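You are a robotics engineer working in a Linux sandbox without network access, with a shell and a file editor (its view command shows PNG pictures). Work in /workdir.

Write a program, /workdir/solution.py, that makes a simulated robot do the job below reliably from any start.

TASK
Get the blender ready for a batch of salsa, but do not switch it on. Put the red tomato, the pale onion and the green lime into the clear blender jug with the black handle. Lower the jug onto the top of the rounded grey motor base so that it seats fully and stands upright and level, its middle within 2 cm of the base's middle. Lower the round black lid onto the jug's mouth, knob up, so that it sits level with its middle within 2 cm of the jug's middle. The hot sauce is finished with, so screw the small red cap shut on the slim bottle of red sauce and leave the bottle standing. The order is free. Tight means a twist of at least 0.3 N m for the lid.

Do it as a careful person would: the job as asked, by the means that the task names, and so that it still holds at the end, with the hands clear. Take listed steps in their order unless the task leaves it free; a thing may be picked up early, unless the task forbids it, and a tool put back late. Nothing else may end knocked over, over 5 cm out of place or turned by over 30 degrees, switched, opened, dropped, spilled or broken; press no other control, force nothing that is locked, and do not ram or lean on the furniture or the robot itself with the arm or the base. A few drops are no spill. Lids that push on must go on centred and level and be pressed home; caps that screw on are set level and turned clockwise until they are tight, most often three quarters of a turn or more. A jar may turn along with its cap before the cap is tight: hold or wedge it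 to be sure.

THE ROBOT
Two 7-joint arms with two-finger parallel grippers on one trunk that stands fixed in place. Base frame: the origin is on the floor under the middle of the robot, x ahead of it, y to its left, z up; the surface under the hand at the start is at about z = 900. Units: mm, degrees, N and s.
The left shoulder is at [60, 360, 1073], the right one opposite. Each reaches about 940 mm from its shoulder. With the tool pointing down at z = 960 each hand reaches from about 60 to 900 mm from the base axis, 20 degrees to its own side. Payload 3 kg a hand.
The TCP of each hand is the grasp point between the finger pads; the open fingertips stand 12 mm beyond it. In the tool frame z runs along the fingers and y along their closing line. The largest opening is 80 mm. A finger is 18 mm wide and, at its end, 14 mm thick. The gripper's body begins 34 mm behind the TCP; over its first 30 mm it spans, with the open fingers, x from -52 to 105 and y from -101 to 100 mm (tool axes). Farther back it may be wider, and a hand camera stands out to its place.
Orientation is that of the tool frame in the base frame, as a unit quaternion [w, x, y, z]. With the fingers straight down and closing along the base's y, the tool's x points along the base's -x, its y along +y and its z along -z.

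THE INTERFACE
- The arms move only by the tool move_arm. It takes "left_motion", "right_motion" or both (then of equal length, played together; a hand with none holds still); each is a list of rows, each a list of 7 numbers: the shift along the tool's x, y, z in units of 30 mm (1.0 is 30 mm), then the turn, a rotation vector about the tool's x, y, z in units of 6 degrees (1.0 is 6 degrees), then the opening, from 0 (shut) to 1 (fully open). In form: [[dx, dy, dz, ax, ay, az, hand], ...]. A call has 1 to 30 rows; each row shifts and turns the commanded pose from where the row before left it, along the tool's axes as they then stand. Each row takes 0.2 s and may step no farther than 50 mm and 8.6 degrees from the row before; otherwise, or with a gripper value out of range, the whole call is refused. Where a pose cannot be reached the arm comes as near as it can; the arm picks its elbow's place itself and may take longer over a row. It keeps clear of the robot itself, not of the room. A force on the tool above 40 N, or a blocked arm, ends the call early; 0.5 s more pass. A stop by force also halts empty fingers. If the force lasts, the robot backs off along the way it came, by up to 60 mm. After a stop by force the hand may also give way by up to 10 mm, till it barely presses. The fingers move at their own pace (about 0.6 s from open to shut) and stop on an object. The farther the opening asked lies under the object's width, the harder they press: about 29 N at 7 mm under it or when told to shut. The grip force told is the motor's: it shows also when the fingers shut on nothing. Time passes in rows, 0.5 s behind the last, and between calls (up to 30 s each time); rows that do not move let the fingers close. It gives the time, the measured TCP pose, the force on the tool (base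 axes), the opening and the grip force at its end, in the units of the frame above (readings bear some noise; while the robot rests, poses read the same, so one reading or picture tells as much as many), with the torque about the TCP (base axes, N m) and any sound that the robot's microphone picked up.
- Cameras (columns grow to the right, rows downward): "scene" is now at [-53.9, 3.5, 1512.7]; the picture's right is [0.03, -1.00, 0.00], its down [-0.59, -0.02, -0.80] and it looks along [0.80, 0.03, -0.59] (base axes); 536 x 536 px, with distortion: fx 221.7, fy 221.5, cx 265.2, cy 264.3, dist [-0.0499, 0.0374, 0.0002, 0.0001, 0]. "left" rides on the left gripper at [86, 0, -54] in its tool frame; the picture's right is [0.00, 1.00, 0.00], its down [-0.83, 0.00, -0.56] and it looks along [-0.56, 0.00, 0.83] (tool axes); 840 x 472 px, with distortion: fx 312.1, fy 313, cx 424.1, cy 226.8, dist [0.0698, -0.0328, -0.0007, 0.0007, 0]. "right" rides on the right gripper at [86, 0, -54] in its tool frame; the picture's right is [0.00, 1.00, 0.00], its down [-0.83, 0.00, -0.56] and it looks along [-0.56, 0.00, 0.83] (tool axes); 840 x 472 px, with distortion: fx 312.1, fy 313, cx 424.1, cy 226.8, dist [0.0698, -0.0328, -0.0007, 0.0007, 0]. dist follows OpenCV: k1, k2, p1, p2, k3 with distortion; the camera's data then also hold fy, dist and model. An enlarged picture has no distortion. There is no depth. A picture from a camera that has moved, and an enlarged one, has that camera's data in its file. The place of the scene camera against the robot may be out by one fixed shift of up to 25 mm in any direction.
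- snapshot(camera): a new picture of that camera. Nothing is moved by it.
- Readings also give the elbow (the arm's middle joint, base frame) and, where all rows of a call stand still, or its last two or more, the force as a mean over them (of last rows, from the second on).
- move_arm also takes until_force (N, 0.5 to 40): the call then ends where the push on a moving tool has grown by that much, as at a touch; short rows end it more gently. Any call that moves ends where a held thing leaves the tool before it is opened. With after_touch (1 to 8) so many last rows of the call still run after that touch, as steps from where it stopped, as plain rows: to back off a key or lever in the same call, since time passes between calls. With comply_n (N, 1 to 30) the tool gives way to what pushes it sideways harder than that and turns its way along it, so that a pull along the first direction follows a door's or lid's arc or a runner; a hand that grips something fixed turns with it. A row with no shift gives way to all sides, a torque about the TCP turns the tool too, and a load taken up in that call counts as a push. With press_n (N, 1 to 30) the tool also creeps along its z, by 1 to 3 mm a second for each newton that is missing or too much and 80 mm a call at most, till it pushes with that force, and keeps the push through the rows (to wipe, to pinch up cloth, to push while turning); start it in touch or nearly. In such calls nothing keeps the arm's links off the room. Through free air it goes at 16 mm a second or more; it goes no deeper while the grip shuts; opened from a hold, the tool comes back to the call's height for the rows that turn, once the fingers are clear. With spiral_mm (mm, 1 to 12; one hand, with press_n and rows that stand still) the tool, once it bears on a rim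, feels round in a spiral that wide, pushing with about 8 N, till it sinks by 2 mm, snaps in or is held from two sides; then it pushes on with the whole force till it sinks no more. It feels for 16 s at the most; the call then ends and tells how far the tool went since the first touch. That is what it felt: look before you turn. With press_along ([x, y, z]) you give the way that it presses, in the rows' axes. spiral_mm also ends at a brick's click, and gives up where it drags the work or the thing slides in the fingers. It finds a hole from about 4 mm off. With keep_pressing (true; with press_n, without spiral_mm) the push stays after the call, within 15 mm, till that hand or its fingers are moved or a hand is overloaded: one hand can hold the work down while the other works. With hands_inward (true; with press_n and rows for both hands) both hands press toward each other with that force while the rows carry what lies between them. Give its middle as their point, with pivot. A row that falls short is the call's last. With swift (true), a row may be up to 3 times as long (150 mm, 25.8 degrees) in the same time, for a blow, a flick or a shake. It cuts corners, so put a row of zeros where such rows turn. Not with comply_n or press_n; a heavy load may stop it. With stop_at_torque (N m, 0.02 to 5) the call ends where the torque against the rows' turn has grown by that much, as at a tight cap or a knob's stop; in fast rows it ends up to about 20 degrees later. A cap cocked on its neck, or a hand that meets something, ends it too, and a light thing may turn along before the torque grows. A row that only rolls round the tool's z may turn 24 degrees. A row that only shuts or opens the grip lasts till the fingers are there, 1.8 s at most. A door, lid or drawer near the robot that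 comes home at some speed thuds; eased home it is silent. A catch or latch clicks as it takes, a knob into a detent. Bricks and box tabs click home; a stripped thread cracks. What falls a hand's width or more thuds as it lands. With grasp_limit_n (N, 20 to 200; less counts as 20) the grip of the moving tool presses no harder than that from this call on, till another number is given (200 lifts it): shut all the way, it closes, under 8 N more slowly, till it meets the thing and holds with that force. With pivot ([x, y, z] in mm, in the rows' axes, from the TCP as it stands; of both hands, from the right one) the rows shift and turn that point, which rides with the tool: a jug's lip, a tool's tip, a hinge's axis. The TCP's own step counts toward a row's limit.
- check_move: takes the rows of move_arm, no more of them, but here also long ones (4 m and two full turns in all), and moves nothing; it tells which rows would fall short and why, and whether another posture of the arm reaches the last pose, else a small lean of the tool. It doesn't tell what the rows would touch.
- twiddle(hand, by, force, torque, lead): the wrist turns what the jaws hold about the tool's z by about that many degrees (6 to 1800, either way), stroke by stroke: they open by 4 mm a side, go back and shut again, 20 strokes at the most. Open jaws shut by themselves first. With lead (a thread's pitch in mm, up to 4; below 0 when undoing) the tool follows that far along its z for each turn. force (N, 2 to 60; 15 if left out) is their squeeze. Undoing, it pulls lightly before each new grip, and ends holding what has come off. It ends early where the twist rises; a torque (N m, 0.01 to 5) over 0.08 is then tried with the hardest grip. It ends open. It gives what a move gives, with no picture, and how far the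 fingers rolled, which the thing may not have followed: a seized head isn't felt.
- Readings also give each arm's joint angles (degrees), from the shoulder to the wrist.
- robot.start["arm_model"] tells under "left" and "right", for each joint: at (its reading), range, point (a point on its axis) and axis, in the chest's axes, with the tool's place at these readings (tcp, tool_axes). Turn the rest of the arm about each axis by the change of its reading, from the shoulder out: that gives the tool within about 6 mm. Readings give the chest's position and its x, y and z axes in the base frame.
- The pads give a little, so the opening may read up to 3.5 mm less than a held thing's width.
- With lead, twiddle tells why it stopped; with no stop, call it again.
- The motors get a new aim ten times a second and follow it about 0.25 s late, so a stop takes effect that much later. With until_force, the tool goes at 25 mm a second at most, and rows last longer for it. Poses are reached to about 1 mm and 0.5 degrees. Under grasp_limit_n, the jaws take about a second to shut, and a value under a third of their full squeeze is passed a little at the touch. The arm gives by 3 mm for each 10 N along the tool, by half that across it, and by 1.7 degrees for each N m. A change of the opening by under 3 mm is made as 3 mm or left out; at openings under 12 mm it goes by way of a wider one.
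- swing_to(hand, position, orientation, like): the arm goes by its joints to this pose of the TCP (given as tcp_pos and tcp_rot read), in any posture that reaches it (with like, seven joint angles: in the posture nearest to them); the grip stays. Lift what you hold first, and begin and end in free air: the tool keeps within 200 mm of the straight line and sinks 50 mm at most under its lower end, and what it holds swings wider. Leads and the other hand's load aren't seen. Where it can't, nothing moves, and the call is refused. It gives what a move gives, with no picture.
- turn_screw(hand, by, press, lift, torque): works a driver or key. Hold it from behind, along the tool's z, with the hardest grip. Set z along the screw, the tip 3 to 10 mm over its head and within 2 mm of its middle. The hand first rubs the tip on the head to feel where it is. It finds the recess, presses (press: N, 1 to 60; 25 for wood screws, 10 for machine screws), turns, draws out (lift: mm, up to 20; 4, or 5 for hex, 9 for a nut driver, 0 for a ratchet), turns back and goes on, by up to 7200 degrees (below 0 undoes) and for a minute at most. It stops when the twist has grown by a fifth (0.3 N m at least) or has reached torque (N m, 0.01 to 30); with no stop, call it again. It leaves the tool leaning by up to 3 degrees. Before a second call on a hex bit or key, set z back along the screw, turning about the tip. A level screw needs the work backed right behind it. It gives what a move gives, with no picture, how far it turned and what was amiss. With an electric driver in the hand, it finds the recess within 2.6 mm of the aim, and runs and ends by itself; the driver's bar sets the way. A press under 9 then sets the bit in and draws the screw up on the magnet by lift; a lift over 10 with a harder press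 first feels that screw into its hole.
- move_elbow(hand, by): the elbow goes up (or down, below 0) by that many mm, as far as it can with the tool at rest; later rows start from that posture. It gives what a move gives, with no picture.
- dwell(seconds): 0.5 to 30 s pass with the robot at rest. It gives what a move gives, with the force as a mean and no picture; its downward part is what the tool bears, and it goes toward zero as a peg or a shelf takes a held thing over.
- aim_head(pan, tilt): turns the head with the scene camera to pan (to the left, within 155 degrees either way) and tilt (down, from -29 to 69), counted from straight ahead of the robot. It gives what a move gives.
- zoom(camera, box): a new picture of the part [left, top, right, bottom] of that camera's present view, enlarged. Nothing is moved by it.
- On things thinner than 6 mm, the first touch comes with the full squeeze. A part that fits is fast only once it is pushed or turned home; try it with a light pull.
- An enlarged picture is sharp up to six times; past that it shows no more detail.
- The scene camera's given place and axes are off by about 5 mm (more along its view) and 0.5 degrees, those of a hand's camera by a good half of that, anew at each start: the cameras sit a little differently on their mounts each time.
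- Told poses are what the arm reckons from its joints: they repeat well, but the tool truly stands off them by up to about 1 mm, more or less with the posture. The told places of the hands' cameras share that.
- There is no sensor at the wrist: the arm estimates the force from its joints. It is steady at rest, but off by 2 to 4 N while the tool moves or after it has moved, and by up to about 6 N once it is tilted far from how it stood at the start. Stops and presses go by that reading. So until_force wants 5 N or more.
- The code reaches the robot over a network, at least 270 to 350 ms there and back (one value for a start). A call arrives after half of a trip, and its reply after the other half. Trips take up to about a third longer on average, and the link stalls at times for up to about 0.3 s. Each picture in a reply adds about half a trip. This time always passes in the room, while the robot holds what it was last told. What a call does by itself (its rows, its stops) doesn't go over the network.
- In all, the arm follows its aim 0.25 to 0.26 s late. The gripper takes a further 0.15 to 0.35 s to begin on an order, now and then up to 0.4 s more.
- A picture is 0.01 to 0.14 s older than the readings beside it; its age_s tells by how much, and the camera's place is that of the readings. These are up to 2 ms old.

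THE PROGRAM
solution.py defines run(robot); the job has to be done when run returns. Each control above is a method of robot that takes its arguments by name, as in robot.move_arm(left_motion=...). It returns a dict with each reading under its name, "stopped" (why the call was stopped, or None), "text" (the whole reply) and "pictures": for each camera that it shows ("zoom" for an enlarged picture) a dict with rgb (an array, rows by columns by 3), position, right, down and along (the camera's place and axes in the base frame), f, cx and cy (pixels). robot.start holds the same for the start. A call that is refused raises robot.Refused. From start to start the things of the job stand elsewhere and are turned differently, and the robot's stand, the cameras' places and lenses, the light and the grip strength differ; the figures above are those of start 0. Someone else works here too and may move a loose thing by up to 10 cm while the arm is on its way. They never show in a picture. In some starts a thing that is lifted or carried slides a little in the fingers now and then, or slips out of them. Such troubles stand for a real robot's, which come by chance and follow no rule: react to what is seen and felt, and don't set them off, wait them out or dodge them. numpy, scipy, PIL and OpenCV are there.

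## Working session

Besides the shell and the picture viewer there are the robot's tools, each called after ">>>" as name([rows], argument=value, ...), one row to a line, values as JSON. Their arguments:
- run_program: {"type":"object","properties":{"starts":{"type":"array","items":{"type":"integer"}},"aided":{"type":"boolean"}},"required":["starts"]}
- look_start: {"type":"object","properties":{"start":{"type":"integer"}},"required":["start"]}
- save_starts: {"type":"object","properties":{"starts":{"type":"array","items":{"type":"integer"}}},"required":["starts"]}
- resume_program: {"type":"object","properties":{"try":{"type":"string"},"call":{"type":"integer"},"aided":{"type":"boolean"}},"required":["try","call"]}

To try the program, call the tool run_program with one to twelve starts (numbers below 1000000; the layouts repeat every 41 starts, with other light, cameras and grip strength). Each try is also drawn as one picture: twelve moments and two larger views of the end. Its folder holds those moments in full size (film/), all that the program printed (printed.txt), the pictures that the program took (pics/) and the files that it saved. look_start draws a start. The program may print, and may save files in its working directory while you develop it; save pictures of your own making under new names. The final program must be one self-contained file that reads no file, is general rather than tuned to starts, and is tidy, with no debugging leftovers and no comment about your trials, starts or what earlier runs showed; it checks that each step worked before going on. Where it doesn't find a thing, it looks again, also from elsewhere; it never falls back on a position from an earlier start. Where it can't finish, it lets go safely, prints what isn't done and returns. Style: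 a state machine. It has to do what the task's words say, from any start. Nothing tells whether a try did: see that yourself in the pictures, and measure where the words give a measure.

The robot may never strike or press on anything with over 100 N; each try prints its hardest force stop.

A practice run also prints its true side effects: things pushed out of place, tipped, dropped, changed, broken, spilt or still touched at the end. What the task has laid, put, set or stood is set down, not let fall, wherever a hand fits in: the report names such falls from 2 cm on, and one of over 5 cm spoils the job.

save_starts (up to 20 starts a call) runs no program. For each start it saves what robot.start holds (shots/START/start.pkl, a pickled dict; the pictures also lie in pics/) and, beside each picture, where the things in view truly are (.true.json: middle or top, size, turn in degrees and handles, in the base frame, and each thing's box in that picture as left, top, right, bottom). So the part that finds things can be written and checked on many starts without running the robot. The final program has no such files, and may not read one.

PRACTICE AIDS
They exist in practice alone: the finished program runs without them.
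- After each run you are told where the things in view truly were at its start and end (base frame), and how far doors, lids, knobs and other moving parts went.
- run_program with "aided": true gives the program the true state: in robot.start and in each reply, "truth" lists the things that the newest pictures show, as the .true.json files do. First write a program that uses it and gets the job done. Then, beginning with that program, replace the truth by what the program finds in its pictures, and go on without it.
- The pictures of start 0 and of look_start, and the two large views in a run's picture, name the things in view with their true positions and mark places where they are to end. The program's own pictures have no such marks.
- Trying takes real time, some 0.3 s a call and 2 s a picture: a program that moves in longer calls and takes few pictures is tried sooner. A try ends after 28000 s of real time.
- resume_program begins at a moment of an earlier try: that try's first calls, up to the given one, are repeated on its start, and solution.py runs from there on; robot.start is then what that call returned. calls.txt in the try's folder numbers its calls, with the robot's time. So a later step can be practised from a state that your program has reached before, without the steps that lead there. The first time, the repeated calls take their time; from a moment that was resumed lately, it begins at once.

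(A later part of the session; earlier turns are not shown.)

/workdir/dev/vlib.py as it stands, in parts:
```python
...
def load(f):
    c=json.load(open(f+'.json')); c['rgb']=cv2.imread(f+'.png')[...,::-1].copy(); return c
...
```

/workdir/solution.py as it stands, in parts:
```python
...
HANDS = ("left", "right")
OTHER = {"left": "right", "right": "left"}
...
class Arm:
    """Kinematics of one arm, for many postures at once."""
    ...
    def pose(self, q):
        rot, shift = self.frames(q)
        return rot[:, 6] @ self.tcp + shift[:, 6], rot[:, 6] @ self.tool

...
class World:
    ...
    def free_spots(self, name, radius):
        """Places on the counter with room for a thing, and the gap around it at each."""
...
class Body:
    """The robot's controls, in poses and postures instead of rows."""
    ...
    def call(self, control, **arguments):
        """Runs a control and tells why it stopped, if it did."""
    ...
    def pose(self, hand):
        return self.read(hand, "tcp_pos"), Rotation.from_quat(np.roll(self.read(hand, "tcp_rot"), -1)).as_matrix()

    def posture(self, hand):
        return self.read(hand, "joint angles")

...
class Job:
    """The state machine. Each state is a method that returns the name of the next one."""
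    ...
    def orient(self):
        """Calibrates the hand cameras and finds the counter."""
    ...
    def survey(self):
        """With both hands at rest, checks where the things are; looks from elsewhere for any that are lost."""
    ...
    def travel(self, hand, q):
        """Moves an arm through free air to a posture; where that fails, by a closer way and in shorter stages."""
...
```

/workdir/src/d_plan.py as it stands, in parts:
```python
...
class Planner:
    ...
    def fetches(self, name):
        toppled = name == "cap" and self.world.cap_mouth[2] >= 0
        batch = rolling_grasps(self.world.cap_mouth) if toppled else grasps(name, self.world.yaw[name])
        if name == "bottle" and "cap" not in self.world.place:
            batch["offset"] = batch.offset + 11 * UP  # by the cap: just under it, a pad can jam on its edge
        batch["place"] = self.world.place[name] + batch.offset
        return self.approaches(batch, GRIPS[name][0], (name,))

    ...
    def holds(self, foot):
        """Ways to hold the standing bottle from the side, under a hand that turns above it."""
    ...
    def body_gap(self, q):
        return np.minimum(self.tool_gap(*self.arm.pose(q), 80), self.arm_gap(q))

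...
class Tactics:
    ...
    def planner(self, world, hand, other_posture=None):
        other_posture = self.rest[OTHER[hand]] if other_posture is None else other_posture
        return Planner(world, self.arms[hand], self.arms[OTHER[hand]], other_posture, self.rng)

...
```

```bash
cd /workdir; sed -n 397,450p src/d_plan.py; cat dev/build.sh; cat > dev/swingtest_tail.py <<'E'

import json,time
def run(robot):
    j=Job(robot); j.orient(); j.survey()
    out=open('swings.jsonl','w'); body=j.body; call=Body.call
    json.dump({k:v for k,v in robot.start.items() if k in('arm_model','chest axes','chest position')},open('model.json','w'))
    n=[0]
    def c(self,control,**a):
        if control!='swing_to': return call(self,control,**a)
        h=a['hand']; q0=self.posture(h).tolist(); t0=self.now['clock']; rec=dict(hand=h,q0=q0,like=a['like'],other=self.posture(OTHER[h]).tolist(),kind=kind[0]); n[0]+=1
        try:
            r=call(self,control,**a); rec.update(q1=self.posture(h).tolist(),dt=self.now['clock']-t0,stop=r,text=[l for l in self.now['text'].split('\n') if not l.startswith(('left','right','clock','chest','head','stopped'))])
            return r
        except Trouble as e:
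            rec['refused']=str(e); raise
        finally:
            print(json.dumps(rec),file=out,flush=True)
    Body.call=c; kind=['']
    rng=np.random.default_rng(int(abs(robot.start['left_tcp_pos'][0])*10)); t0=time.time()
    while n[0]<260 and time.time()-t0<600:
        h=HANDS[rng.integers(2)]; w=j.world; pl=j.tactics.planner(w,h)
        spots,gap=w.free_spots('bottle',24)
        if rng.random()<.75:
            kind[0]='hold'; b=pl.holds(spots[rng.integers(len(spots))])
        else:
            kind[0]=list(w.place)[rng.integers(len(w.place))]
            if kind[0]=='base': continue
            b=pl.fetches(kind[0])
        if not len(b.cost): continue
        q=b.q_before[rng.integers(min(len(b.cost),6))]
        if pl.body_gap(q[None])[0]<5: continue
        for target in (q,j.tactics.rest[h],j.tactics.rest[h],j.tactics.rest[h]):
            if np.abs(body.posture(h)-target).max()>8:
                try: j.travel(h,target)
                except Trouble as e: pass
E
cat dev/final_v4.py dev/swingtest_tail.py > solution.py
```

```text
    def screwing(self, world, tries=1):
        """A plan for one hand to hold the bottle where it stands and the other to turn the cap, or None."""
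        plans, foot = [], world.place["bottle"]
        for hand in HANDS * tries:
            turns = self.planner(world, OTHER[hand]).stations(foot)
            for turn in map(turns.take, range(len(turns.cost))):
                hold = self.planner(world, hand, turn.q).holds(foot)
                if len(hold.cost):
                    plans.append(Batch(hold.take(0), hand=hand, name="bottle", goal="held", turn=turn,
                                       cost=turn.cost + hold.cost[0]))
                    break
        return min(plans, key=lambda plan: plan.cost, default=None)

    def righting(self, world):
        """A plan to roll the toppled cap a quarter turn and set it down again, where it has room."""
        spots, gap = world.free_spots("cap", 70)
        cost = 0.5 * np.maximum(80 - gap, 0) + 0.05 * norm(spots - world.place["cap"])
        chosen = spread(spots, cost, 6)
        return self.to_best_spot(world, "cap", chosen, 3 * np.arange(len(chosen)))

    def to_work_spot(self, world):
        """A plan to bring the bottle to another place, where both hands can work on it; or None."""
        spots, gap = world.free_spots("bottle", radius_of("bottle"))
        apart = norm(flat(spots - world.place.get("cap", UP)))
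        cost = np.maximum(100 - gap, 0) + np.maximum(150 - apart, 0) + 0.06 * norm(flat(spots) - (500, -50, 0))
        spots = spread(spots, cost, 14)
        there = [self.screwing(world.supposing("bottle", spot)) for spot in spots]
        move = self.to_best_spot(world, "bottle", spots, [cost_of(plan) for plan in there])
        return move if move and norm(move.foot - world.place["bottle"]) > 40 else None

    def onto_bottle(self, world):
        """A plan to set the cap on the bottle, or first to move the bottle. Its total counts all the work on the sauce."""
        def capping(world, transfer):
            return transfer(world, "cap", goal_at(world.place["bottle"] + NECK_HEIGHT * UP), "bottle")

        plans, here = [], self.screwing(world, 2)
        plan = here and capping(world, self.transfer)
        if plan:
            plans.append(Batch(plan, total=here.cost + plan.cost))
        move = (not plans or plans[0].total > 100) and self.to_work_spot(world)
        if move:
            onward = capping(world.supposing("bottle", move.foot), self.direct)
            plans.append(Batch(move, total=move.cost + min(cost_of(onward), 150) + 50))
        return min(plans, key=lambda plan: plan.total, default=None)

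    def sauce_goes_first(self, world):
        """Whether the sauce is easier to shut now than once the jug stands on the base."""
        now, later = (self.onto_bottle(state) for state in (world, world.with_blender_ready()))
        return now is not None and (later is None or now.total + 5 < later.total)

    def back_to(self, world, name, home):
        shifts = grid(span(20, 10), span(20, 10), [0])
        shifts = shifts[world.on_counter(home + shifts, radius_of(name)) | (norm(shifts) == 0)]
        return self.direct(world, name, Batch(foot=home + shifts, cost=0.5 * norm(shifts)), "home")
#!/bin/bash
cd /workdir; cat src/a_head.py src/b_vision.py src/c_model.py src/d_plan.py src/e_job.py > solution.py
[ "$1" = final ] || cat dev/debug_tail.py >> solution.py
python3 -m py_compile solution.py && wc -l solution.py
```

>>> run_program(starts=[3043,3021,1009,28,3,14,22,31], aided=true)

```text
start 3043: the program ran to its end; ended at 571 s after 268 calls; force stops 0; side effects: none; picture: runs/068_start3043/film.png
truly, at the start (base frame, mm): tomato middle [520.0, -314.0, 925.0], turned 90.0 degrees; blender jug middle [681.0, 138.0, 1003.0], turned -90.0 degrees; onion middle [429.0, -55.0, 939.0], turned -81.0 degrees; lime middle [446.0, -176.0, 923.0], turned -168.0 degrees; blender middle [615.0, -158.0, 975.0], turned -74.0 degrees; blender lid middle [525.0, 137.0, 919.0], turned 1.0 degrees; hot sauce bottle middle [597.0, -316.0, 991.0], turned 61.0 degrees; blender drive middle [615.0, -158.0, 1046.0], turned to -0.0 degrees (shut 0.0, open 180.0); microwave time dial middle [433.0, 312.0, 1057.0], turned to 0.0 degrees (shut 0.0, open 330.0); blender speed dial middle [526.0, -184.0, 985.0], turned to 0.0 degrees (shut 0.0, open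 120.0); microwave start button middle [442.0, 290.0, 949.0], slid to -0.0 (shut 0.0, open 2.0); microwave stop button middle [442.0, 334.0, 949.0], slid to -0.0 (shut 0.0, open 2.0)
truly, at the end (base frame, mm): tomato middle [520.0, -314.0, 925.0], turned 90.0 degrees; blender jug middle [681.0, 138.0, 1003.0], turned -90.0 degrees; onion middle [429.0, -55.0, 939.0], turned -81.0 degrees; lime middle [446.0, -176.0, 923.0], turned -168.0 degrees; blender middle [615.0, -158.0, 975.0], turned -74.0 degrees; blender lid middle [525.0, 137.0, 919.0], turned 1.0 degrees; hot sauce bottle middle [597.0, -316.0, 991.0], turned 61.0 degrees; microwave time dial middle [433.0, 312.0, 1057.0], turned to 0.0 degrees (shut 0.0, open 330.0); microwave door middle [458.0, 556.0, 1051.0], turned to 0.0 degrees (shut 0.0, open 100.0)
truly, parts that move: blender drive turns from 0 (shut) to 180 (open) degrees: -0 at the start, -0 to -0 on the way, -0 at the end; microwave time dial turns from 0 (shut) to 330 (open) degrees: 0 at the start, 0 to 0 on the way, 0 at the end; blender speed dial turns from 0 (shut) to 120 (open) degrees: 0 at the start, 0 to 0 on the way, 0 at the end; microwave start button slides from 0 (shut) to 2 (open) mm: -0 at the start, -0 to -0 on the way, -0 at the end; microwave stop button slides from 0 (shut) to 2 (open) mm: -0 at the start, -0 to -0 on the way, -0 at the end; microwave door turns from 0 (shut) to 100 (open) degrees: 0 at the start, 0 to 0 on the way, 0 at the end; microwave turntable turns from 0 (shut) to 90 (open) degrees: 0 at the start, 0 to 0 on the way, 0 at the end; right wall cupboard door turns from 0 (shut) to 108 (open) degrees: 0 at the start, 0 to 0 on the way, 0 at the end

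start 3021: the program ran to its end; ended at 376 s after 156 calls; force stops 0; side effects: none; picture: runs/068_start3021/film.png
truly, at the start (base frame, mm): tomato middle [486.0, -316.0, 925.0], turned -179.0 degrees; blender jug middle [826.0, 39.0, 1003.0], turned -90.0 degrees; onion middle [412.0, 7.0, 939.0], turned -67.0 degrees; lime middle [467.0, -108.0, 923.0], turned 134.0 degrees; blender middle [620.0, -140.0, 975.0], turned -90.0 degrees; blender lid middle [588.0, 80.0, 919.0], turned -102.0 degrees; hot sauce bottle middle [634.0, -261.0, 991.0], turned 177.0 degrees; blender drive middle [620.0, -140.0, 1046.0], turned to -0.0 degrees (shut 0.0, open 180.0); blender speed dial middle [527.0, -140.0, 985.0], turned to 0.0 degrees (shut 0.0, open 120.0); microwave time dial middle [433.0, 312.0, 1057.0], turned to 0.0 degrees (shut 0.0, open 330.0)
truly, at the end (base frame, mm): tomato middle [486.0, -316.0, 925.0], turned -179.0 degrees; blender jug middle [857.0, -20.0, 1003.0], turned -90.0 degrees; onion middle [412.0, 7.0, 939.0], turned -67.0 degrees; lime middle [467.0, -108.0, 923.0], turned 134.0 degrees; blender middle [620.0, -140.0, 975.0], turned -90.0 degrees; blender lid middle [588.0, 80.0, 919.0], turned -102.0 degrees; hot sauce bottle middle [634.0, -261.0, 991.0], turned 177.0 degrees; microwave time dial middle [433.0, 312.0, 1057.0], turned to 0.0 degrees (shut 0.0, open 330.0); microwave door middle [458.0, 556.0, 1051.0], turned to 0.0 degrees (shut 0.0, open 100.0)
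truly, parts that move: blender drive turns from 0 (shut) to 180 (open) degrees: -0 at the start, -0 to -0 on the way, -0 at the end; blender speed dial turns from 0 (shut) to 120 (open) degrees: 0 at the start, 0 to 0 on the way, 0 at the end; microwave time dial turns from 0 (shut) to 330 (open) degrees: 0 at the start, 0 to 0 on the way, 0 at the end; microwave door turns from 0 (shut) to 100 (open) degrees: 0 at the start, 0 to 0 on the way, 0 at the end; microwave start button slides from 0 (shut) to 2 (open) mm: -0 at the start, -0 to -0 on the way, -0 at the end; microwave stop button slides from 0 (shut) to 2 (open) mm: -0 at the start, -0 to -0 on the way, -0 at the end
The cap is nowhere to be seen.

start 1009: the program ran to its end; ended at 603 s after 256 calls; force stops 0; side effects: none; picture: runs/068_start1009/film.png
truly, at the start (base frame, mm): tomato middle [447.0, -269.0, 925.0], turned 110.0 degrees; blender jug middle [841.0, 83.0, 1003.0], turned -90.0 degrees; onion middle [414.0, 88.0, 939.0], turned -147.0 degrees; lime middle [475.0, -134.0, 923.0], turned 85.0 degrees; blender middle [620.0, -90.0, 975.0], turned -90.0 degrees; blender lid middle [604.0, 146.0, 919.0], turned 130.0 degrees; hot sauce bottle middle [597.0, -231.0, 991.0], turned 134.0 degrees; blender drive middle [620.0, -90.0, 1046.0], turned to -0.0 degrees (shut 0.0, open 180.0); blender speed dial middle [527.0, -90.0, 985.0], turned to 0.0 degrees (shut 0.0, open 120.0); microwave time dial middle [433.0, 361.0, 1057.0], turned to 0.0 degrees (shut 0.0, open 330.0)
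truly, at the end (base frame, mm): tomato middle [447.0, -269.0, 925.0], turned 110.0 degrees; blender jug middle [841.0, 83.0, 1003.0], turned -90.0 degrees; onion middle [414.0, 88.0, 939.0], turned -147.0 degrees; lime middle [475.0, -134.0, 923.0], turned 85.0 degrees; blender middle [620.0, -90.0, 975.0], turned -90.0 degrees; blender lid middle [604.0, 146.0, 919.0], turned 130.0 degrees; hot sauce bottle middle [597.0, -231.0, 991.0], turned 134.0 degrees; microwave time dial middle [433.0, 361.0, 1057.0], turned to 0.0 degrees (shut 0.0, open 330.0)
truly, parts that move: blender drive turns from 0 (shut) to 180 (open) degrees: -0 at the start, -0 to -0 on the way, -0 at the end; blender speed dial turns from 0 (shut) to 120 (open) degrees: 0 at the start, 0 to 0 on the way, 0 at the end; microwave time dial turns from 0 (shut) to 330 (open) degrees: 0 at the start, 0 to 0 on the way, 0 at the end; microwave start button slides from 0 (shut) to 2 (open) mm: -0 at the start, -0 to -0 on the way, -0 at the end; microwave stop button slides from 0 (shut) to 2 (open) mm: -0 at the start, -0 to -0 on the way, -0 at the end; microwave door turns from 0 (shut) to 100 (open) degrees: 0 at the start, 0 to 0 on the way, 0 at the end; microwave turntable turns from 0 (shut) to 90 (open) degrees: 0 at the start, 0 to 0 on the way, 0 at the end

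start 28: the program ran to its end; ended at 634 s after 277 calls; force stops 0; side effects: none; picture: runs/068_start28/film.png
truly, at the start (base frame, mm): tomato middle [486.0, -316.0, 925.0], turned -179.0 degrees; blender jug middle [826.0, 39.0, 1003.0], turned -90.0 degrees; onion middle [412.0, 7.0, 939.0], turned -67.0 degrees; lime middle [467.0, -108.0, 923.0], turned 134.0 degrees; blender middle [620.0, -140.0, 975.0], turned -90.0 degrees; blender lid middle [588.0, 80.0, 919.0], turned -102.0 degrees; hot sauce bottle middle [634.0, -261.0, 991.0], turned 177.0 degrees; microwave time dial middle [433.0, 311.0, 1057.0], turned to 0.0 degrees (shut 0.0, open 330.0); blender drive middle [620.0, -140.0, 1046.0], turned to -0.0 degrees (shut 0.0, open 180.0); blender speed dial middle [527.0, -140.0, 985.0], turned to 0.0 degrees (shut 0.0, open 120.0)
truly, at the end (base frame, mm): tomato middle [486.0, -316.0, 925.0], turned -179.0 degrees; blender jug middle [826.0, 39.0, 1003.0], turned -90.0 degrees; onion middle [412.0, 7.0, 939.0], turned -67.0 degrees; lime middle [467.0, -108.0, 923.0], turned 134.0 degrees; blender middle [620.0, -140.0, 975.0], turned -90.0 degrees; blender lid middle [588.0, 80.0, 919.0], turned -102.0 degrees; hot sauce bottle middle [634.0, -261.0, 991.0], turned 177.0 degrees; microwave time dial middle [433.0, 311.0, 1057.0], turned to 0.0 degrees (shut 0.0, open 330.0); microwave door middle [458.0, 556.0, 1051.0], turned to 0.0 degrees (shut 0.0, open 100.0)
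truly, parts that move: microwave time dial turns from 0 (shut) to 330 (open) degrees: 0 at the start, 0 to 0 on the way, 0 at the end; blender drive turns from 0 (shut) to 180 (open) degrees: -0 at the start, -0 to -0 on the way, -0 at the end; blender speed dial turns from 0 (shut) to 120 (open) degrees: 0 at the start, 0 to 0 on the way, 0 at the end; microwave door turns from 0 (shut) to 100 (open) degrees: 0 at the start, 0 to 0 on the way, 0 at the end; microwave start button slides from 0 (shut) to 2 (open) mm: -0 at the start, -0 to -0 on the way, -0 at the end; microwave stop button slides from 0 (shut) to 2 (open) mm: -0 at the start, -0 to -0 on the way, -0 at the end; left wall cupboard door turns from 0 (shut) to 108 (open) degrees: 0 at the start, 0 to 0 on the way, 0 at the end; right wall cupboard door turns from 0 (shut) to 108 (open) degrees: 0 at the start, 0 to 0 on the way, 0 at the end

start 3: the program ran to its end; ended at 568 s after 254 calls; force stops 0; side effects: none; picture: runs/068_start3/film.png
truly, at the start (base frame, mm): tomato middle [522.0, -309.0, 925.0], turned 118.0 degrees; blender jug middle [755.0, 132.0, 1003.0], turned -90.0 degrees; onion middle [466.0, -51.0, 939.0], turned -173.0 degrees; lime middle [558.0, -6.0, 923.0], turned -8.0 degrees; blender middle [715.0, -138.0, 975.0], turned -78.0 degrees; blender lid middle [539.0, 177.0, 919.0], turned 118.0 degrees; hot sauce bottle middle [510.0, -179.0, 991.0], turned 79.0 degrees; microwave time dial middle [483.0, 311.0, 1057.0], turned to 0.0 degrees (shut 0.0, open 330.0); blender drive middle [715.0, -138.0, 1046.0], turned to -0.0 degrees (shut 0.0, open 180.0); blender speed dial middle [624.0, -158.0, 985.0], turned to 0.0 degrees (shut 0.0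, open 120.0); microwave start button middle [492.0, 289.0, 949.0], slid to -0.0 (shut 0.0, open 2.0)
truly, at the end (base frame, mm): tomato middle [522.0, -309.0, 925.0], turned 118.0 degrees; blender jug middle [755.0, 132.0, 1003.0], turned -90.0 degrees; onion middle [466.0, -51.0, 939.0], turned -173.0 degrees; lime middle [558.0, -6.0, 923.0], turned -8.0 degrees; blender middle [715.0, -138.0, 975.0], turned -78.0 degrees; blender lid middle [539.0, 177.0, 919.0], turned 118.0 degrees; hot sauce bottle middle [510.0, -179.0, 991.0], turned 79.0 degrees; microwave time dial middle [483.0, 311.0, 1057.0], turned to 0.0 degrees (shut 0.0, open 330.0)
truly, parts that move: microwave time dial turns from 0 (shut) to 330 (open) degrees: 0 at the start, 0 to 0 on the way, 0 at the end; blender drive turns from 0 (shut) to 180 (open) degrees: -0 at the start, -0 to -0 on the way, -0 at the end; blender speed dial turns from 0 (shut) to 120 (open) degrees: 0 at the start, 0 to 0 on the way, 0 at the end; microwave start button slides from 0 (shut) to 2 (open) mm: -0 at the start, -0 to -0 on the way, -0 at the end; microwave door turns from 0 (shut) to 100 (open) degrees: 0 at the start, 0 to 0 on the way, 0 at the end; microwave stop button slides from 0 (shut) to 2 (open) mm: -0 at the start, -0 to -0 on the way, -0 at the end; microwave turntable turns from 0 (shut) to 90 (open) degrees: 0 at the start, 0 to 0 on the way, 0 at the end

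start 14: the program ran to its end; ended at 625 s after 270 calls; force stops 0; side effects: none; picture: runs/068_start14/film.png
truly, at the start (base frame, mm): tomato middle [421.0, -267.0, 925.0], turned 40.0 degrees; blender jug middle [821.0, 118.0, 1003.0], turned -90.0 degrees; onion middle [591.0, 93.0, 939.0], turned 108.0 degrees; lime middle [409.0, 3.0, 923.0], turned 83.0 degrees; blender middle [592.0, -89.0, 975.0], turned -26.0 degrees; blender lid middle [425.0, 214.0, 919.0], turned -94.0 degrees; hot sauce bottle middle [640.0, -278.0, 991.0], turned -79.0 degrees; microwave time dial middle [433.0, 361.0, 1057.0], turned to 0.0 degrees (shut 0.0, open 330.0); blender drive middle [592.0, -89.0, 1046.0], turned to -0.0 degrees (shut 0.0, open 180.0); blender speed dial middle [551.0, -172.0, 985.0], turned to 0.0 degrees (shut 0.0, open 120.0)
truly, at the end (base frame, mm): tomato middle [421.0, -267.0, 925.0], turned 40.0 degrees; blender jug middle [821.0, 118.0, 1003.0], turned -90.0 degrees; onion middle [591.0, 93.0, 939.0], turned 108.0 degrees; lime middle [409.0, 3.0, 923.0], turned 83.0 degrees; blender middle [592.0, -89.0, 975.0], turned -26.0 degrees; blender lid middle [425.0, 214.0, 919.0], turned -94.0 degrees; hot sauce bottle middle [640.0, -278.0, 991.0], turned -79.0 degrees; microwave time dial middle [433.0, 361.0, 1057.0], turned to 0.0 degrees (shut 0.0, open 330.0)
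truly, parts that move: microwave time dial turns from 0 (shut) to 330 (open) degrees: 0 at the start, 0 to 0 on the way, 0 at the end; blender drive turns from 0 (shut) to 180 (open) degrees: -0 at the start, -0 to -0 on the way, -0 at the end; blender speed dial turns from 0 (shut) to 120 (open) degrees: 0 at the start, 0 to 0 on the way, 0 at the end; microwave start button slides from 0 (shut) to 2 (open) mm: -0 at the start, -0 to -0 on the way, -0 at the end; microwave stop button slides from 0 (shut) to 2 (open) mm: -0 at the start, -0 to -0 on the way, -0 at the end; microwave turntable turns from 0 (shut) to 90 (open) degrees: 0 at the start, 0 to 0 on the way, 0 at the end; right wall cupboard door turns from 0 (shut) to 108 (open) degrees: 0 at the start, 0 to 0 on the way, 0 at the end; microwave door turns from 0 (shut) to 100 (open) degrees: 0 at the start, 0 to 0 on the way, 0 at the end

start 22: the program ran to its end; ended at 588 s after 250 calls; force stops 0; side effects: none; picture: runs/068_start22/film.png
truly, at the start (base frame, mm): tomato middle [511.0, -182.0, 925.0], turned 158.0 degrees; blender jug middle [735.0, 156.0, 1003.0], turned -90.0 degrees; onion middle [509.0, 44.0, 939.0], turned -24.0 degrees; lime middle [592.0, -81.0, 923.0], turned 42.0 degrees; blender middle [762.0, -66.0, 975.0], turned 22.0 degrees; blender lid middle [560.0, 180.0, 919.0], turned -90.0 degrees; hot sauce bottle middle [908.0, -223.0, 991.0], turned 19.0 degrees; microwave time dial middle [533.0, 362.0, 1057.0], turned to 0.0 degrees (shut 0.0, open 330.0); microwave start button middle [542.0, 340.0, 949.0], slid to -0.0 (shut 0.0, open 2.0); microwave stop button middle [542.0, 384.0, 949.0], slid to -0.0 (shut 0.0, open 2.0)
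truly, at the end (base frame, mm): tomato middle [511.0, -182.0, 925.0], turned 158.0 degrees; blender jug middle [735.0, 156.0, 1003.0], turned -90.0 degrees; onion middle [509.0, 44.0, 939.0], turned -24.0 degrees; lime middle [592.0, -81.0, 923.0], turned 42.0 degrees; blender middle [762.0, -66.0, 975.0], turned 22.0 degrees; blender lid middle [560.0, 180.0, 919.0], turned -90.0 degrees; hot sauce bottle middle [908.0, -223.0, 991.0], turned 19.0 degrees; microwave time dial middle [533.0, 362.0, 1057.0], turned to 0.0 degrees (shut 0.0, open 330.0)
truly, parts that move: microwave time dial turns from 0 (shut) to 330 (open) degrees: 0 at the start, 0 to 0 on the way, 0 at the end; microwave start button slides from 0 (shut) to 2 (open) mm: -0 at the start, -0 to -0 on the way, -0 at the end; microwave stop button slides from 0 (shut) to 2 (open) mm: -0 at the start, -0 to -0 on the way, -0 at the end; blender drive turns from 0 (shut) to 180 (open) degrees: -0 at the start, -0 to -0 on the way, -0 at the end; blender speed dial turns from 0 (shut) to 120 (open) degrees: 0 at the start, 0 to 0 on the way, 0 at the end; microwave door turns from 0 (shut) to 100 (open) degrees: 0 at the start, 0 to 0 on the way, 0 at the end

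start 31: the program ran to its end; ended at 627 s after 264 calls; force stops 0; side effects: none; picture: runs/068_start31/film.png
truly, at the start (base frame, mm): tomato middle [541.0, -239.0, 925.0], turned -180.0 degrees; blender jug middle [825.0, 81.0, 1003.0], turned -90.0 degrees; onion middle [436.0, 54.0, 939.0], turned 7.0 degrees; lime middle [593.0, 42.0, 923.0], turned -174.0 degrees; blender middle [620.0, -90.0, 975.0], turned -90.0 degrees; blender lid middle [441.0, 214.0, 919.0], turned -110.0 degrees; hot sauce bottle middle [398.0, -133.0, 991.0], turned 105.0 degrees; blender drive middle [620.0, -90.0, 1046.0], turned to -0.0 degrees (shut 0.0, open 180.0); blender speed dial middle [527.0, -90.0, 985.0], turned to 0.0 degrees (shut 0.0, open 120.0); microwave time dial middle [433.0, 362.0, 1057.0], turned to 0.0 degrees (shut 0.0, open 330.0)
truly, at the end (base frame, mm): tomato middle [541.0, -239.0, 925.0], turned -180.0 degrees; blender jug middle [825.0, 81.0, 1003.0], turned -90.0 degrees; onion middle [436.0, 54.0, 939.0], turned 7.0 degrees; lime middle [593.0, 42.0, 923.0], turned -174.0 degrees; blender middle [620.0, -90.0, 975.0], turned -90.0 degrees; blender lid middle [441.0, 214.0, 919.0], turned -110.0 degrees; hot sauce bottle middle [398.0, -133.0, 991.0], turned 105.0 degrees; microwave time dial middle [433.0, 362.0, 1057.0], turned to 0.0 degrees (shut 0.0, open 330.0)
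truly, parts that move: blender drive turns from 0 (shut) to 180 (open) degrees: -0 at the start, -0 to -0 on the way, -0 at the end; blender speed dial turns from 0 (shut) to 120 (open) degrees: 0 at the start, 0 to 0 on the way, 0 at the end; microwave time dial turns from 0 (shut) to 330 (open) degrees: 0 at the start, 0 to 0 on the way, 0 at the end; microwave start button slides from 0 (shut) to 2 (open) mm: -0 at the start, -0 to -0 on the way, -0 at the end; microwave stop button slides from 0 (shut) to 2 (open) mm: -0 at the start, -0 to -0 on the way, -0 at the end; microwave door turns from 0 (shut) to 100 (open) degrees: 0 at the start, 0 to 0 on the way, 0 at the end; microwave turntable turns from 0 (shut) to 90 (open) degrees: 0 at the start, 0 to 0 on the way, 0 at the end
```

```bash
cd /workdir; cp dev/final_v4.py solution.py; cat > dev/swings.py <<'E'
import json,glob,numpy as np,importlib.util
sp=importlib.util.spec_from_file_location('S','/workdir/dev/final_v4.py'); S=importlib.util.module_from_spec(sp); sp.loader.exec_module(S)
np.set_printoptions(precision=0,suppress=True,linewidth=200)
R=[]
for d in sorted(glob.glob('/workdir/runs/068_*')):
    m=json.load(open(d+'/model.json')); arms={h:S.Arm(m,h) for h in S.HANDS}
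    for l in open(d+'/swings.jsonl'):
        r=json.loads(l); r['d']=d.split('start')[-1]; r['arm']=arms[r['hand']]
        for k in ('q0','like','q1','other'):
            if k in r: r[k]=np.array(r[k])
        r['dq']=np.abs(r['q1']-r['like']).max() if 'q1' in r else None
        R.append(r)
if __name__=='__main__':
    print(len(R), np.histogram([r['dq'] for r in R if r['dq'] is not None],[0,3,6,9,12,18,25,400])[0])
    for r in R:
        if r['dq'] is None or r['dq']>8 or r.get('stop') or r.get('text'):
            p0=r['arm'].pose(r['q0'][None])[0][0]; p1=r['arm'].pose(r['like'][None])[0][0]
            print(r['d'],r['hand'][0],r['kind'],'q0',r['q0'],'like',r['like'],'got',r.get('q1'),p0,p1,'dt %.1f'%r.get('dt',0),r.get('refused','')[21:60],r.get('stop') or '',r.get('text') or '')
E
python3 dev/swings.py
```

```text
1939 [1581  228   50   10   11    8    6]
1009 r hold q0 [-15. -19.  39.  97.  -1.  93. -36.] like [-35.   0.  75.  92.  -0.  66. -51.] got [-26.   0.  66.  92.  -0.  66. -51.] [ 479. -137. 1331.] [ 544.   43. 1298.] dt 2.0   
1009 r hold q0 [  6. -38.   1. 102.  -2. 120. -22.] like [ 43. -58. -43. 120. -13.  84. -46.] got [ 26. -47. -38. 120.   1.  83. -60.] [ 310. -331. 1400.] [ 424. -487. 1313.] dt 2.4   
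1009 r hold q0 [ 78. -77. -87. 138. -23.  48. -72.] like [ 42. -58. -43. 120. -12.  84. -47.] got [ 26. -46. -38. 121.   1.  83. -60.] [ 545. -335. 1033.] [ 426. -484. 1313.] dt 2.6   
1009 l jug q0 [22. 29. -6. 68. -9. 67. 40.] like [14. -3.  5. 95. -8. 89. 22.] got [22. -3. -3. 95. -8. 89. 22.] [ 792.  160. 1169.] [ 579.  215. 1252.] dt 2.8   
14 r hold q0 [ 63. -15. -18. 128.  -3.  42. -20.] like [ 74.   3. -26. 129.   8.   8.  -9.] got [ 65.   3. -17. 129.   6.   7.  -8.] [ 454.   25. 1170.] [ 499.  107. 1090.] dt 1.9   
14 l hold q0 [ 33. -17. -25.  90.  12. 100. -25.] like [ 61.   4. -53.  78.  25.  79. -28.] got [ 48.   3. -39.  77.  24.  79. -27.] [ 504.  283. 1391.] [ 651.  172. 1384.] dt 1.8   
14 l hold q0 [ 33. -54. -15. 136. -19.  57. -34.] like [ 61. -71. -33. 169. -39.  -5. -43.] got [ 47. -55. -31. 154. -99. -23.  20.] [ 437.  308. 1350.] [ 334.  145. 1317.] dt 2.9   
14 r hold q0 [ 36. -55. -32. 136. -40.  68.  -2.] like [ 72. -74. -68. 170. -83.  19.  20.] got None [ 458. -459. 1264.] [ 386. -163. 1112.] dt 0.0  it found no way there; nothing moved  
14 r hold q0 [ 62. -66. -68. 158. -87.  33.  20.] like [  77.  -77.  -88.  169. -113.   20.   31.] got None [ 499. -321. 1079.] [ 386. -163. 1032.] dt 0.0  it found no way there; nothing moved  
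14 r hold q0 [ 62. -66. -68. 158. -87.  33.  20.] like [  77.  -77.  -88.  169. -113.   20.   31.] got None [ 499. -321. 1079.] [ 386. -163. 1032.] dt 0.0  it found no way there; nothing moved  
14 r hold q0 [ 62. -66. -68. 158. -87.  33.  20.] like [  70.  -71.  -78.  164. -100.   26.   26.] got None [ 499. -321. 1079.] [ 457. -242. 1047.] dt 0.0  it found no way there; nothing moved  
14 r hold q0 [ 62. -66. -68. 158. -87.  33.  20.] like [  70.  -71.  -78.  164. -100.   26.   26.] got None [ 499. -321. 1079.] [ 457. -242. 1047.] dt 0.0  it found no way there; nothing moved  
14 r hold q0 [ 62. -66. -68. 158. -87.  33.  20.] like [  70.  -71.  -78.  164. -100.   26.   26.] got None [ 499. -321. 1079.] [ 457. -242. 1047.] dt 0.0  it found no way there; nothing moved  
14 r hold q0 [  7. -38.   1. 102.  -2. 120. -22.] like [ 45. -58. -42. 121. -10.  91. -51.] got [ 33. -49. -39. 121.  -1.  90. -60.] [ 310. -330. 1400.] [ 408. -454. 1302.] dt 2.2   
14 r hold q0 [ 83. -76. -85. 139. -18.  60. -81.] like [ 45. -57. -42. 121. -10.  90. -51.] got [ 33. -50. -38. 121.  -1.  89. -60.] [ 489. -276. 1032.] [ 409. -452. 1301.] dt 2.6   
14 r hold q0 [-22. -17.  30. 107.  -1. 119. -28.] like [-54.   2.  62. 113.  -1. 118. -37.] got [-45.   2.  53. 113.  -1. 118. -37.] [ 406. -297. 1243.] [ 422. -313. 1111.] dt 1.9   
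14 r hold q0 [ 62.  30. -16.  96. -75.  37. 108.] like [ 34.  -4.  -7.  99. -38.  79.  43.] got [ 46.  -4. -18.  99. -39.  79.  44.] [ 611.  165. 1031.] [ 616. -211. 1286.] dt 2.6   
14 r hold q0 [ 30. -16. -13. 104. -12.  77.   3.] like [ 57.   5. -30. 106. -24.  34.  29.] got [ 46.   5. -20. 106. -26.  34.  30.] [ 565. -262. 1316.] [ 680.  -64. 1210.] dt 2.1   
14 r hold q0 [ 68.  20. -33. 107. -20.  16.  19.] like [ 53.   2. -19. 103. -14.  52. -14.] got [ 61.   2. -27. 103. -13.  52. -14.] [ 644.   87. 1103.] [ 610.  -14. 1214.] dt 1.9   
22 r hold q0 [ 34. -50. -29. 110.  -9.  92. -34.] like [ 65. -63. -61. 118. -19.  64. -47.] got [ 59. -53. -61. 119.  -6.  62. -56.] [ 395. -450. 1401.] [ 552. -479. 1274.] dt 2.0   
22 r hold q0 [ 95. -76. -92. 126. -28.  36. -62.] like [ 65. -63. -61. 118. -19.  64. -47.] got [ 58. -53. -60. 119.  -6.  62. -56.] [ 647. -309. 1032.] [ 551. -479. 1274.] dt 2.3   
22 r hold q0 [  6. -38.   1. 102.  -1. 120. -17.] like [-21.   4.  44.  97.  -5.  76.  -8.] got [-13.   4.  36.  97.  -4.  76.  -9.] [ 310. -330. 1400.] [ 616. -151. 1198.] dt 2.5   
22 r lime q0 [ 17. -17.   1. 116.  -2.  77.  -3.] like [ 30.   3.  -1. 129.  -4.  33.  11.] got [ 21.   3.   7. 129.  -4.  34.  12.] [ 520. -220. 1227.] [ 569.  -89. 1010.] dt 2.1   
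22 r lime q0 [  2. -17.  16. 116.  -4.  77.  -2.] like [ -3.   3.  32. 129.  -7.  33.  14.] got [  6.   3.  22. 129.  -6.  33.  13.] [ 522. -219. 1220.] [ 569.  -89. 1010.] dt 2.1   
28 r hold q0 [  6. -38.   1. 102.  -1. 120. -19.] like [ 40. -58. -43. 121. -13.  85. -45.] got [ 24. -47. -38. 121.   0.  83. -57.] [ 310. -330. 1400.] [ 417. -499. 1312.] dt 2.2   
28 r hold q0 [ 75. -79. -87. 139. -25.  49. -70.] like [ 40. -59. -43. 121. -13.  85. -45.] got [ 24. -48. -38. 121.   0.  83. -57.] [ 540. -362. 1032.] [ 416. -501. 1312.] dt 2.5   
28 l jug q0 [ 20. -19.   4.  93.  -6. 116.  -2.] like [ 33.  -1.   8.  84. -10. 111.  21.] got [ 24.  -1.  16.  84. -10. 111.  21.] [ 406.  221. 1365.] [ 453.   73. 1294.] dt 2.4   
28 r hold q0 [ 36. -54. -28. 105.  -9. 109. -41.] like [ 67. -70. -57. 107. -17.  97. -62.] got [ 50. -46. -61. 108.   4.  94. -82.] [ 323. -458. 1418.] [ 461. -522. 1290.] dt 2.1   
28 r hold q0 [ 97. -85. -86. 109. -24.  84. -84.] like [ 67. -69. -57. 107. -16.  96. -63.] got [ 51. -46. -61. 107.   4.  94. -82.] [ 583. -359. 1032.] [ 462. -519. 1290.] dt 2.4   
28 r hold q0 [-20.  33.  77. 101. -15.  80. -36.] like [-33.  71. 116. 101. -24.  60. -43.] got [-45.  46. 108. 101.  11.  58. -65.] [ 439.   72. 1077.] [ 454.   83. 1346.] dt 2.0   
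28 l hold q0 [  7. -38.   1. 103.  -2. 120. -24.] like [  8. -49.  -7. 126. -49.  69.  20.] got None [ 310.  329. 1400.] [ 420.  490. 1425.] dt 0.0  it found no way there; nothing moved  
28 l hold q0 [  7. -38.   1. 103.  -2. 120. -24.] like [  8. -44.  -4. 117. -30.  89.   3.] got [ 30. -46. -13. 115. -41.  98.  12.] [ 310.  329. 1400.] [ 388.  449. 1405.] dt 4.4   
28 l hold q0 [ 30. -46. -13. 115. -41.  98.  12.] like [  8. -51.  -8. 131. -58.  59.  29.] got None [ 388.  449. 1405.] [ 433.  493. 1432.] dt 0.0  it found no way there; nothing moved  
28 l hold q0 [ 32. -53. -19. 126. -64.  73.  30.] like [ 35. -59. -24. 137. -88.  50.  47.] got [ -16.  -33.   16.  113.  136.  -33. -148.] [ 443.  487. 1428.] [ 471.  454. 1432.] dt 5.9   
28 l hold q0 [ 34. -19.  -9. 113.   6.  71. -16.] like [ 64.   0. -21. 123.  13.  21.  -8.] got [ 56.   0. -12. 123.  14.  21.  -9.] [ 511.  131. 1278.] [ 526.  -81. 1129.] dt 2.3   
28 r hold q0 [ 39. -45. -20. 106.  -3. 100. -33.] like [ 76. -53. -43. 110.  -6.  79. -44.] got [ 56. -40. -38. 110.  12.  80. -58.] [ 370. -331. 1421.] [ 469. -273. 1393.] dt 1.6   
28 r hold q0 [ 35. -47. -39. 146. -96.  42.  56.] like [  55.  -54.  -62.  169. -144.    7.   92.] got None [ 534. -472. 1223.] [ 387. -226. 1032.] dt 0.0  it found no way there; nothing moved  
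28 r hold q0 [  45.  -50.  -51.  158. -120.   25.   75.] like [  55.  -54.  -62.  169. -144.    7.   92.] got None [ 506. -352. 1126.] [ 387. -226. 1032.] dt 0.0  it found no way there; nothing moved  
28 r hold q0 [  45.  -50.  -51.  158. -120.   25.   75.] like [  55.  -54.  -62.  169. -144.    7.   92.] got None [ 506. -352. 1126.] [ 387. -226. 1032.] dt 0.0  it found no way there; nothing moved  
28 r hold q0 [  51.  -53.  -57.  164. -131.   17.   82.] like [  55.  -54.  -62.  169. -144.    7.   92.] got None [ 458. -285. 1076.] [ 387. -226. 1032.] dt 0.0  it found no way there; nothing moved  
28 r hold q0 [  51.  -53.  -57.  164. -131.   17.   82.] like [  55.  -54.  -62.  169. -144.    7.   92.] got None [ 458. -285. 1076.] [ 387. -226. 1032.] dt 0.0  it found no way there; nothing moved  
28 r hold q0 [  51.  -53.  -57.  164. -131.   17.   82.] like [  55.  -54.  -62.  169. -144.    7.   92.] got None [ 458. -285. 1076.] [ 387. -226. 1032.] dt 0.0  it found no way there; nothing moved  
3 l hold q0 [ 26.  -9.  -7.  82. -11. 115.  13.] like [ 37.   6. -13.  72. -16. 113.  30.] got [ 28.   6.  -3.  72. -17. 113.  31.] [ 485.  266. 1373.] [ 554.  196. 1333.] dt 1.5   
3 r hold q0 [  37.  -47.  -41.  144. -104.   34.   60.] like [  55.  -53.  -64.  165. -157.   -7.   98.] got [  55.  -54.  -66.  166. -151.   -6.   90.] [ 546. -457. 1257.] [ 360. -229. 1032.] dt 2.2   
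3 l onion q0 [ 36. -17.  -2. 115. -26.  87. -44.] like [ 65.   5.  -4. 127. -51.  54. -66.] got [ 55.   5.   6. 127. -52.  54. -65.] [ 486.  181. 1233.] [ 408.  -72. 1005.] dt 1.8   
3 r hold q0 [  6. -38.   1. 102.  -1. 120. -17.] like [ 51. -62. -43. 109. -15.  92. -44.] got [-12. -31. -21. 108.  26.  97. -82.] [ 309. -330. 1400.] [ 409. -516. 1376.] dt 2.7   
3 r hold q0 [ 31. -44. -40. 136. -26.  56. -19.] like [ 61. -52. -84. 169. -56.  -6. -19.] got None [ 498. -493. 1210.] [ 467. -298. 1032.] dt 0.0  it found no way there; nothing moved  
3 r hold q0 [ 45. -47. -61. 153. -40.  24. -20.] like [ 61. -52. -84. 169. -56.  -6. -19.] got None [ 524. -434. 1093.] [ 467. -298. 1032.] dt 0.0  it found no way there; nothing moved  
3 r hold q0 [ 52. -48. -72. 161. -46.   8. -20.] like [ 61. -52. -84. 169. -56.  -6. -19.] got None [ 507. -371. 1052.] [ 467. -298. 1032.] dt 0.0  it found no way there; nothing moved  
3 r hold q0 [ 52. -48. -72. 161. -46.   8. -20.] like [ 61. -52. -84. 169. -56.  -6. -19.] got None [ 507. -371. 1052.] [ 467. -298. 1032.] dt 0.0  it found no way there; nothing moved  
3 r hold q0 [ 52. -48. -72. 161. -46.   8. -20.] like [ 61. -52. -84. 169. -56.  -6. -19.] got None [ 507. -371. 1052.] [ 467. -298. 1032.] dt 0.0  it found no way there; nothing moved  
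3 r hold q0 [ 56. -49. -77. 166. -47.  -0. -23.] like [ 61. -52. -84. 169. -56.  -6. -19.] got None [ 490. -335. 1038.] [ 467. -298. 1032.] dt 0.0  it found no way there; nothing moved  
3 r hold q0 [ 39. -54. -27. 106.  -9. 108. -40.] like [ 76. -72. -56. 110. -19.  97. -60.] got [ 59. -49. -59. 111.   2.  93. -80.] [ 323. -436. 1413.] [ 471. -445. 1282.] dt 2.7   
3 r hold q0 [112. -88. -85. 114. -26.  85. -82.] like [ 76. -71. -56. 110. -18.  97. -60.] got [ 58. -46. -59. 111.   4.  94. -82.] [ 536. -206. 1032.] [ 472. -440. 1281.] dt 2.7   
3021 r hold q0 [ 41. -48. -20. 106. -12.  99. -24.] like [ 75. -58. -42. 111. -22.  78. -29.] got [ 55. -44. -37. 111.  -2.  74. -44.] [ 371. -362. 1429.] [ 491. -326. 1397.] dt 1.7   
3021 r hold q0 [109. -65. -64. 115. -29.  55. -37.] like [ 75. -57. -42. 111. -22.  77. -30.] got [ 56. -45. -38. 112.  -2.  73. -44.] [ 577. -142. 1284.] [ 491. -323. 1396.] dt 3.3   
3021 l jug q0 [ 19. -17.  -2.  88.  -7. 110.  -8.] like [ 32.   4.  -6.  73. -14. 100.   9.] got [ 22.   4.   5.  72. -14. 101.   9.] [ 459.  274. 1397.] [ 582.  164. 1357.] dt 1.7   
3043 r hold q0 [  6. -38.   1. 102.  -1. 120. -19.] like [ 44. -59. -43. 115.  -9. 101. -55.] got [ 26. -47. -39. 115.   3. 100. -69.] [ 310. -330. 1400.] [ 371. -491. 1320.] dt 2.6   
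3043 r hold q0 [ 81. -79. -88. 128. -15.  81. -91.] like [ 44. -59. -43. 115.  -8. 101. -55.] got [ 26. -47. -39. 115.   3. 100. -69.] [ 485. -360. 1027.] [ 372. -488. 1320.] dt 2.7   
3043 l hold q0 [  5. -16.  25.  95. -44.  94.  23.] like [  4.   6.  49.  88. -85.  66.  69.] got None [ 518.  223. 1419.] [ 604.  -48. 1418.] dt 0.0  it found no way there; nothing moved  
3043 r hold q0 [ 23. -46. -43. 147. -94.  31.  44.] like [  35.  -53.  -68.  170. -142.  -10.   74.] got None [ 505. -559. 1209.] [ 365. -308. 1032.] dt 0.0  it found no way there; nothing moved  
3043 r hold q0 [  29.  -50.  -56.  158. -118.   11.   59.] like [  35.  -53.  -68.  170. -142.  -10.   74.] got None [ 477. -444. 1112.] [ 365. -308. 1032.] dt 0.0  it found no way there; nothing moved  
3043 r hold q0 [  29.  -50.  -56.  158. -118.   11.   59.] like [  35.  -53.  -68.  170. -142.  -10.   74.] got None [ 477. -444. 1112.] [ 365. -308. 1032.] dt 0.0  it found no way there; nothing moved  
3043 r hold q0 [  32.  -52.  -62.  164. -131.    1.   68.] like [  35.  -53.  -68.  170. -142.  -10.   74.] got None [ 432. -374. 1067.] [ 365. -308. 1032.] dt 0.0  it found no way there; nothing moved  
3043 r hold q0 [  32.  -52.  -62.  164. -131.    1.   68.] like [  35.  -53.  -68.  170. -142.  -10.   74.] got None [ 432. -374. 1067.] [ 365. -308. 1032.] dt 0.0  it found no way there; nothing moved  
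3043 r hold q0 [  32.  -52.  -62.  164. -131.    1.   68.] like [  35.  -53.  -68.  170. -142.  -10.   74.] got None [ 432. -374. 1067.] [ 365. -308. 1032.] dt 0.0  it found no way there; nothing moved  
3043 r hold q0 [ 38. -64. -58. 146. -39.  55. -28.] like [ 56. -81. -89. 168. -62.  24. -30.] got None [ 459. -527. 1131.] [ 446. -309. 1032.] dt 0.0  it found no way there; nothing moved  
3043 r hold q0 [ 46. -70. -73. 157. -48.  38. -30.] like [ 56. -81. -89. 168. -62.  24. -30.] got None [ 474. -439. 1058.] [ 446. -309. 1032.] dt 0.0  it found no way there; nothing moved  
3043 r hold q0 [ 46. -70. -73. 157. -48.  38. -30.] like [ 56. -81. -89. 168. -62.  24. -30.] got None [ 474. -439. 1058.] [ 446. -309. 1032.] dt 0.0  it found no way there; nothing moved  
3043 r hold q0 [ 51. -74. -80. 163. -52.  30. -32.] like [ 56. -81. -89. 168. -62.  24. -30.] got None [ 466. -378. 1036.] [ 446. -309. 1032.] dt 0.0  it found no way there; nothing moved  
3043 r hold q0 [ 51. -74. -80. 163. -52.  30. -32.] like [ 56. -81. -89. 168. -62.  24. -30.] got None [ 466. -378. 1036.] [ 446. -309. 1032.] dt 0.0  it found no way there; nothing moved  
3043 r hold q0 [ 51. -74. -80. 163. -52.  30. -32.] like [ 56. -81. -89. 168. -62.  24. -30.] got None [ 466. -378. 1036.] [ 446. -309. 1032.] dt 0.0  it found no way there; nothing moved  
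3043 l hold q0 [ 45.  -5.  -4. 101. -32.  89.  45.] like [ 91.  27. -17.  99. -64.  59. 115.] got None [ 524.  107. 1260.] [ 350. -281. 1032.] dt 0.0  it found no way there; nothing moved  
3043 l hold q0 [ 64.  11.  -6.  99. -49.  75.  80.] like [ 91.  27. -17.  99. -64.  59. 115.] got None [ 500.  -95. 1158.] [ 350. -281. 1032.] dt 0.0  it found no way there; nothing moved  
3043 l hold q0 [ 79.  19. -13.  99. -56.  66.  97.] like [ 91.  27. -17.  99. -64.  59. 115.] got None [ 441. -196. 1098.] [ 350. -281. 1032.] dt 0.0  it found no way there; nothing moved  
3043 l hold q0 [ 79.  19. -13.  99. -56.  66.  97.] like [ 91.  27. -17.  99. -64.  59. 115.] got None [ 441. -196. 1098.] [ 350. -281. 1032.] dt 0.0  it found no way there; nothing moved  
3043 l hold q0 [ 79.  19. -13.  99. -56.  66.  97.] like [ 91.  27. -17.  99. -64.  59. 115.] got None [ 441. -196. 1098.] [ 350. -281. 1032.] dt 0.0  it found no way there; nothing moved  
3043 l hold q0 [ 82.  23. -12.  99. -61.  64. 106.] like [ 91.  27. -17.  99. -64.  59. 115.] got None [ 399. -240. 1065.] [ 350. -281. 1032.] dt 0.0  it found no way there; nothing moved  
3043 l hold q0 [ -6.   7.  48. 109. -97.  41.  68.] like [ -16.   30.   75.  112. -145.    1.  113.] got [ -19.   33.   78.  114. -139.    4.  104.] [ 633.  -38. 1220.] [ 385. -199. 1106.] dt 2.1   
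3043 l hold q0 [ -19.   33.   78.  114. -139.    4.  104.] like [ -14.   42.   73.  116. -156.   11.  113.] got [ -18.   50.   77.  118. -148.   15.   99.] [ 385. -199. 1106.] [ 385. -199. 1026.] dt 1.5   
3043 r hold q0 [-113.   28.   81.  134. -102.    7.   28.] like [-145.   49.   97.  167. -138.  -23.   52.] got None [ 579. -583. 1013.] [ 350. -338. 1026.] dt 0.0  it found no way there; nothing moved  
3043 r hold q0 [-129.   39.   89.  152. -117.   -7.   37.] like [-145.   49.   97.  167. -138.  -23.   52.] got None [ 477. -462.  994.] [ 350. -338. 1026.] dt 0.0  it found no way there; nothing moved  
3043 r hold q0 [-129.   39.   89.  152. -117.   -7.   37.] like [-145.   49.   97.  167. -138.  -23.   52.] got None [ 477. -462.  994.] [ 350. -338. 1026.] dt 0.0  it found no way there; nothing moved  
3043 r hold q0 [-138.   44.   93.  161. -123.  -15.   40.] like [-145.   49.   97.  167. -138.  -23.   52.] got None [ 418. -397. 1010.] [ 350. -338. 1026.] dt 0.0  it found no way there; nothing moved  
3043 r hold q0 [-138.   44.   93.  161. -123.  -15.   40.] like [-145.   49.   97.  167. -138.  -23.   52.] got None [ 418. -397. 1010.] [ 350. -338. 1026.] dt 0.0  it found no way there; nothing moved  
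3043 r hold q0 [-138.   44.   93.  161. -123.  -15.   40.] like [-141.   46.   95.  164. -131.  -19.   46.] got None [ 418. -397. 1010.] [ 386. -367. 1019.] dt 0.0  it found no way there; nothing moved  
31 r hold q0 [-67.  28.  79. 104. -14.  83. -35.] like [-106.   64.  121.  105.  -22.   65.  -40.] got [-119.   44.  118.  105.    4.   62.  -58.] [ 606. -318. 1086.] [ 587. -499. 1357.] dt 2.7   
31 r hold q0 [ 70.  34. -20.  89. -54.  68. 114.] like [ 38.  -2. -10.  96. -28.  94.  46.] got [ 47.  -2. -18.  96. -28.  94.  46.] [ 586.  115. 1031.] [ 563. -197. 1256.] dt 2.6   
31 r hold q0 [  7. -38.   1. 102.  -1. 120. -21.] like [-32.   2.  36. 109.  -4.  91. -34.] got [-23.   1.  28. 109.  -4.  91. -34.] [ 310. -330. 1400.] [ 547. -337. 1108.] dt 3.4   
31 r hold q0 [-70.  40.  71. 115.  -6.  61. -48.] like [-109.   81.  108.  121.  -11.   32.  -60.] got [-131.   16.  100.  116.   76.   67. -110.] [ 617. -334.  968.] [ 620. -568. 1262.] dt 3.0   
31 l lime q0 [  7. -18.  14. 121.   8.  65. -23.] like [  3.   2.  29. 139.  19.  10. -26.] got [ 13.   2.  20. 139.  20.  10. -27.] [ 526.  162. 1205.] [ 554.   69. 1001.] dt 2.5   
31 r hold q0 [ 35. -45. -57. 142. -90.  27.  29.] like [  52.  -53.  -87.  162. -136.  -16.   55.] got [  51.  -51.  -88.  163. -129.  -17.   46.] [ 539. -570. 1189.] [ 395. -314. 1026.] dt 2.0   
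```

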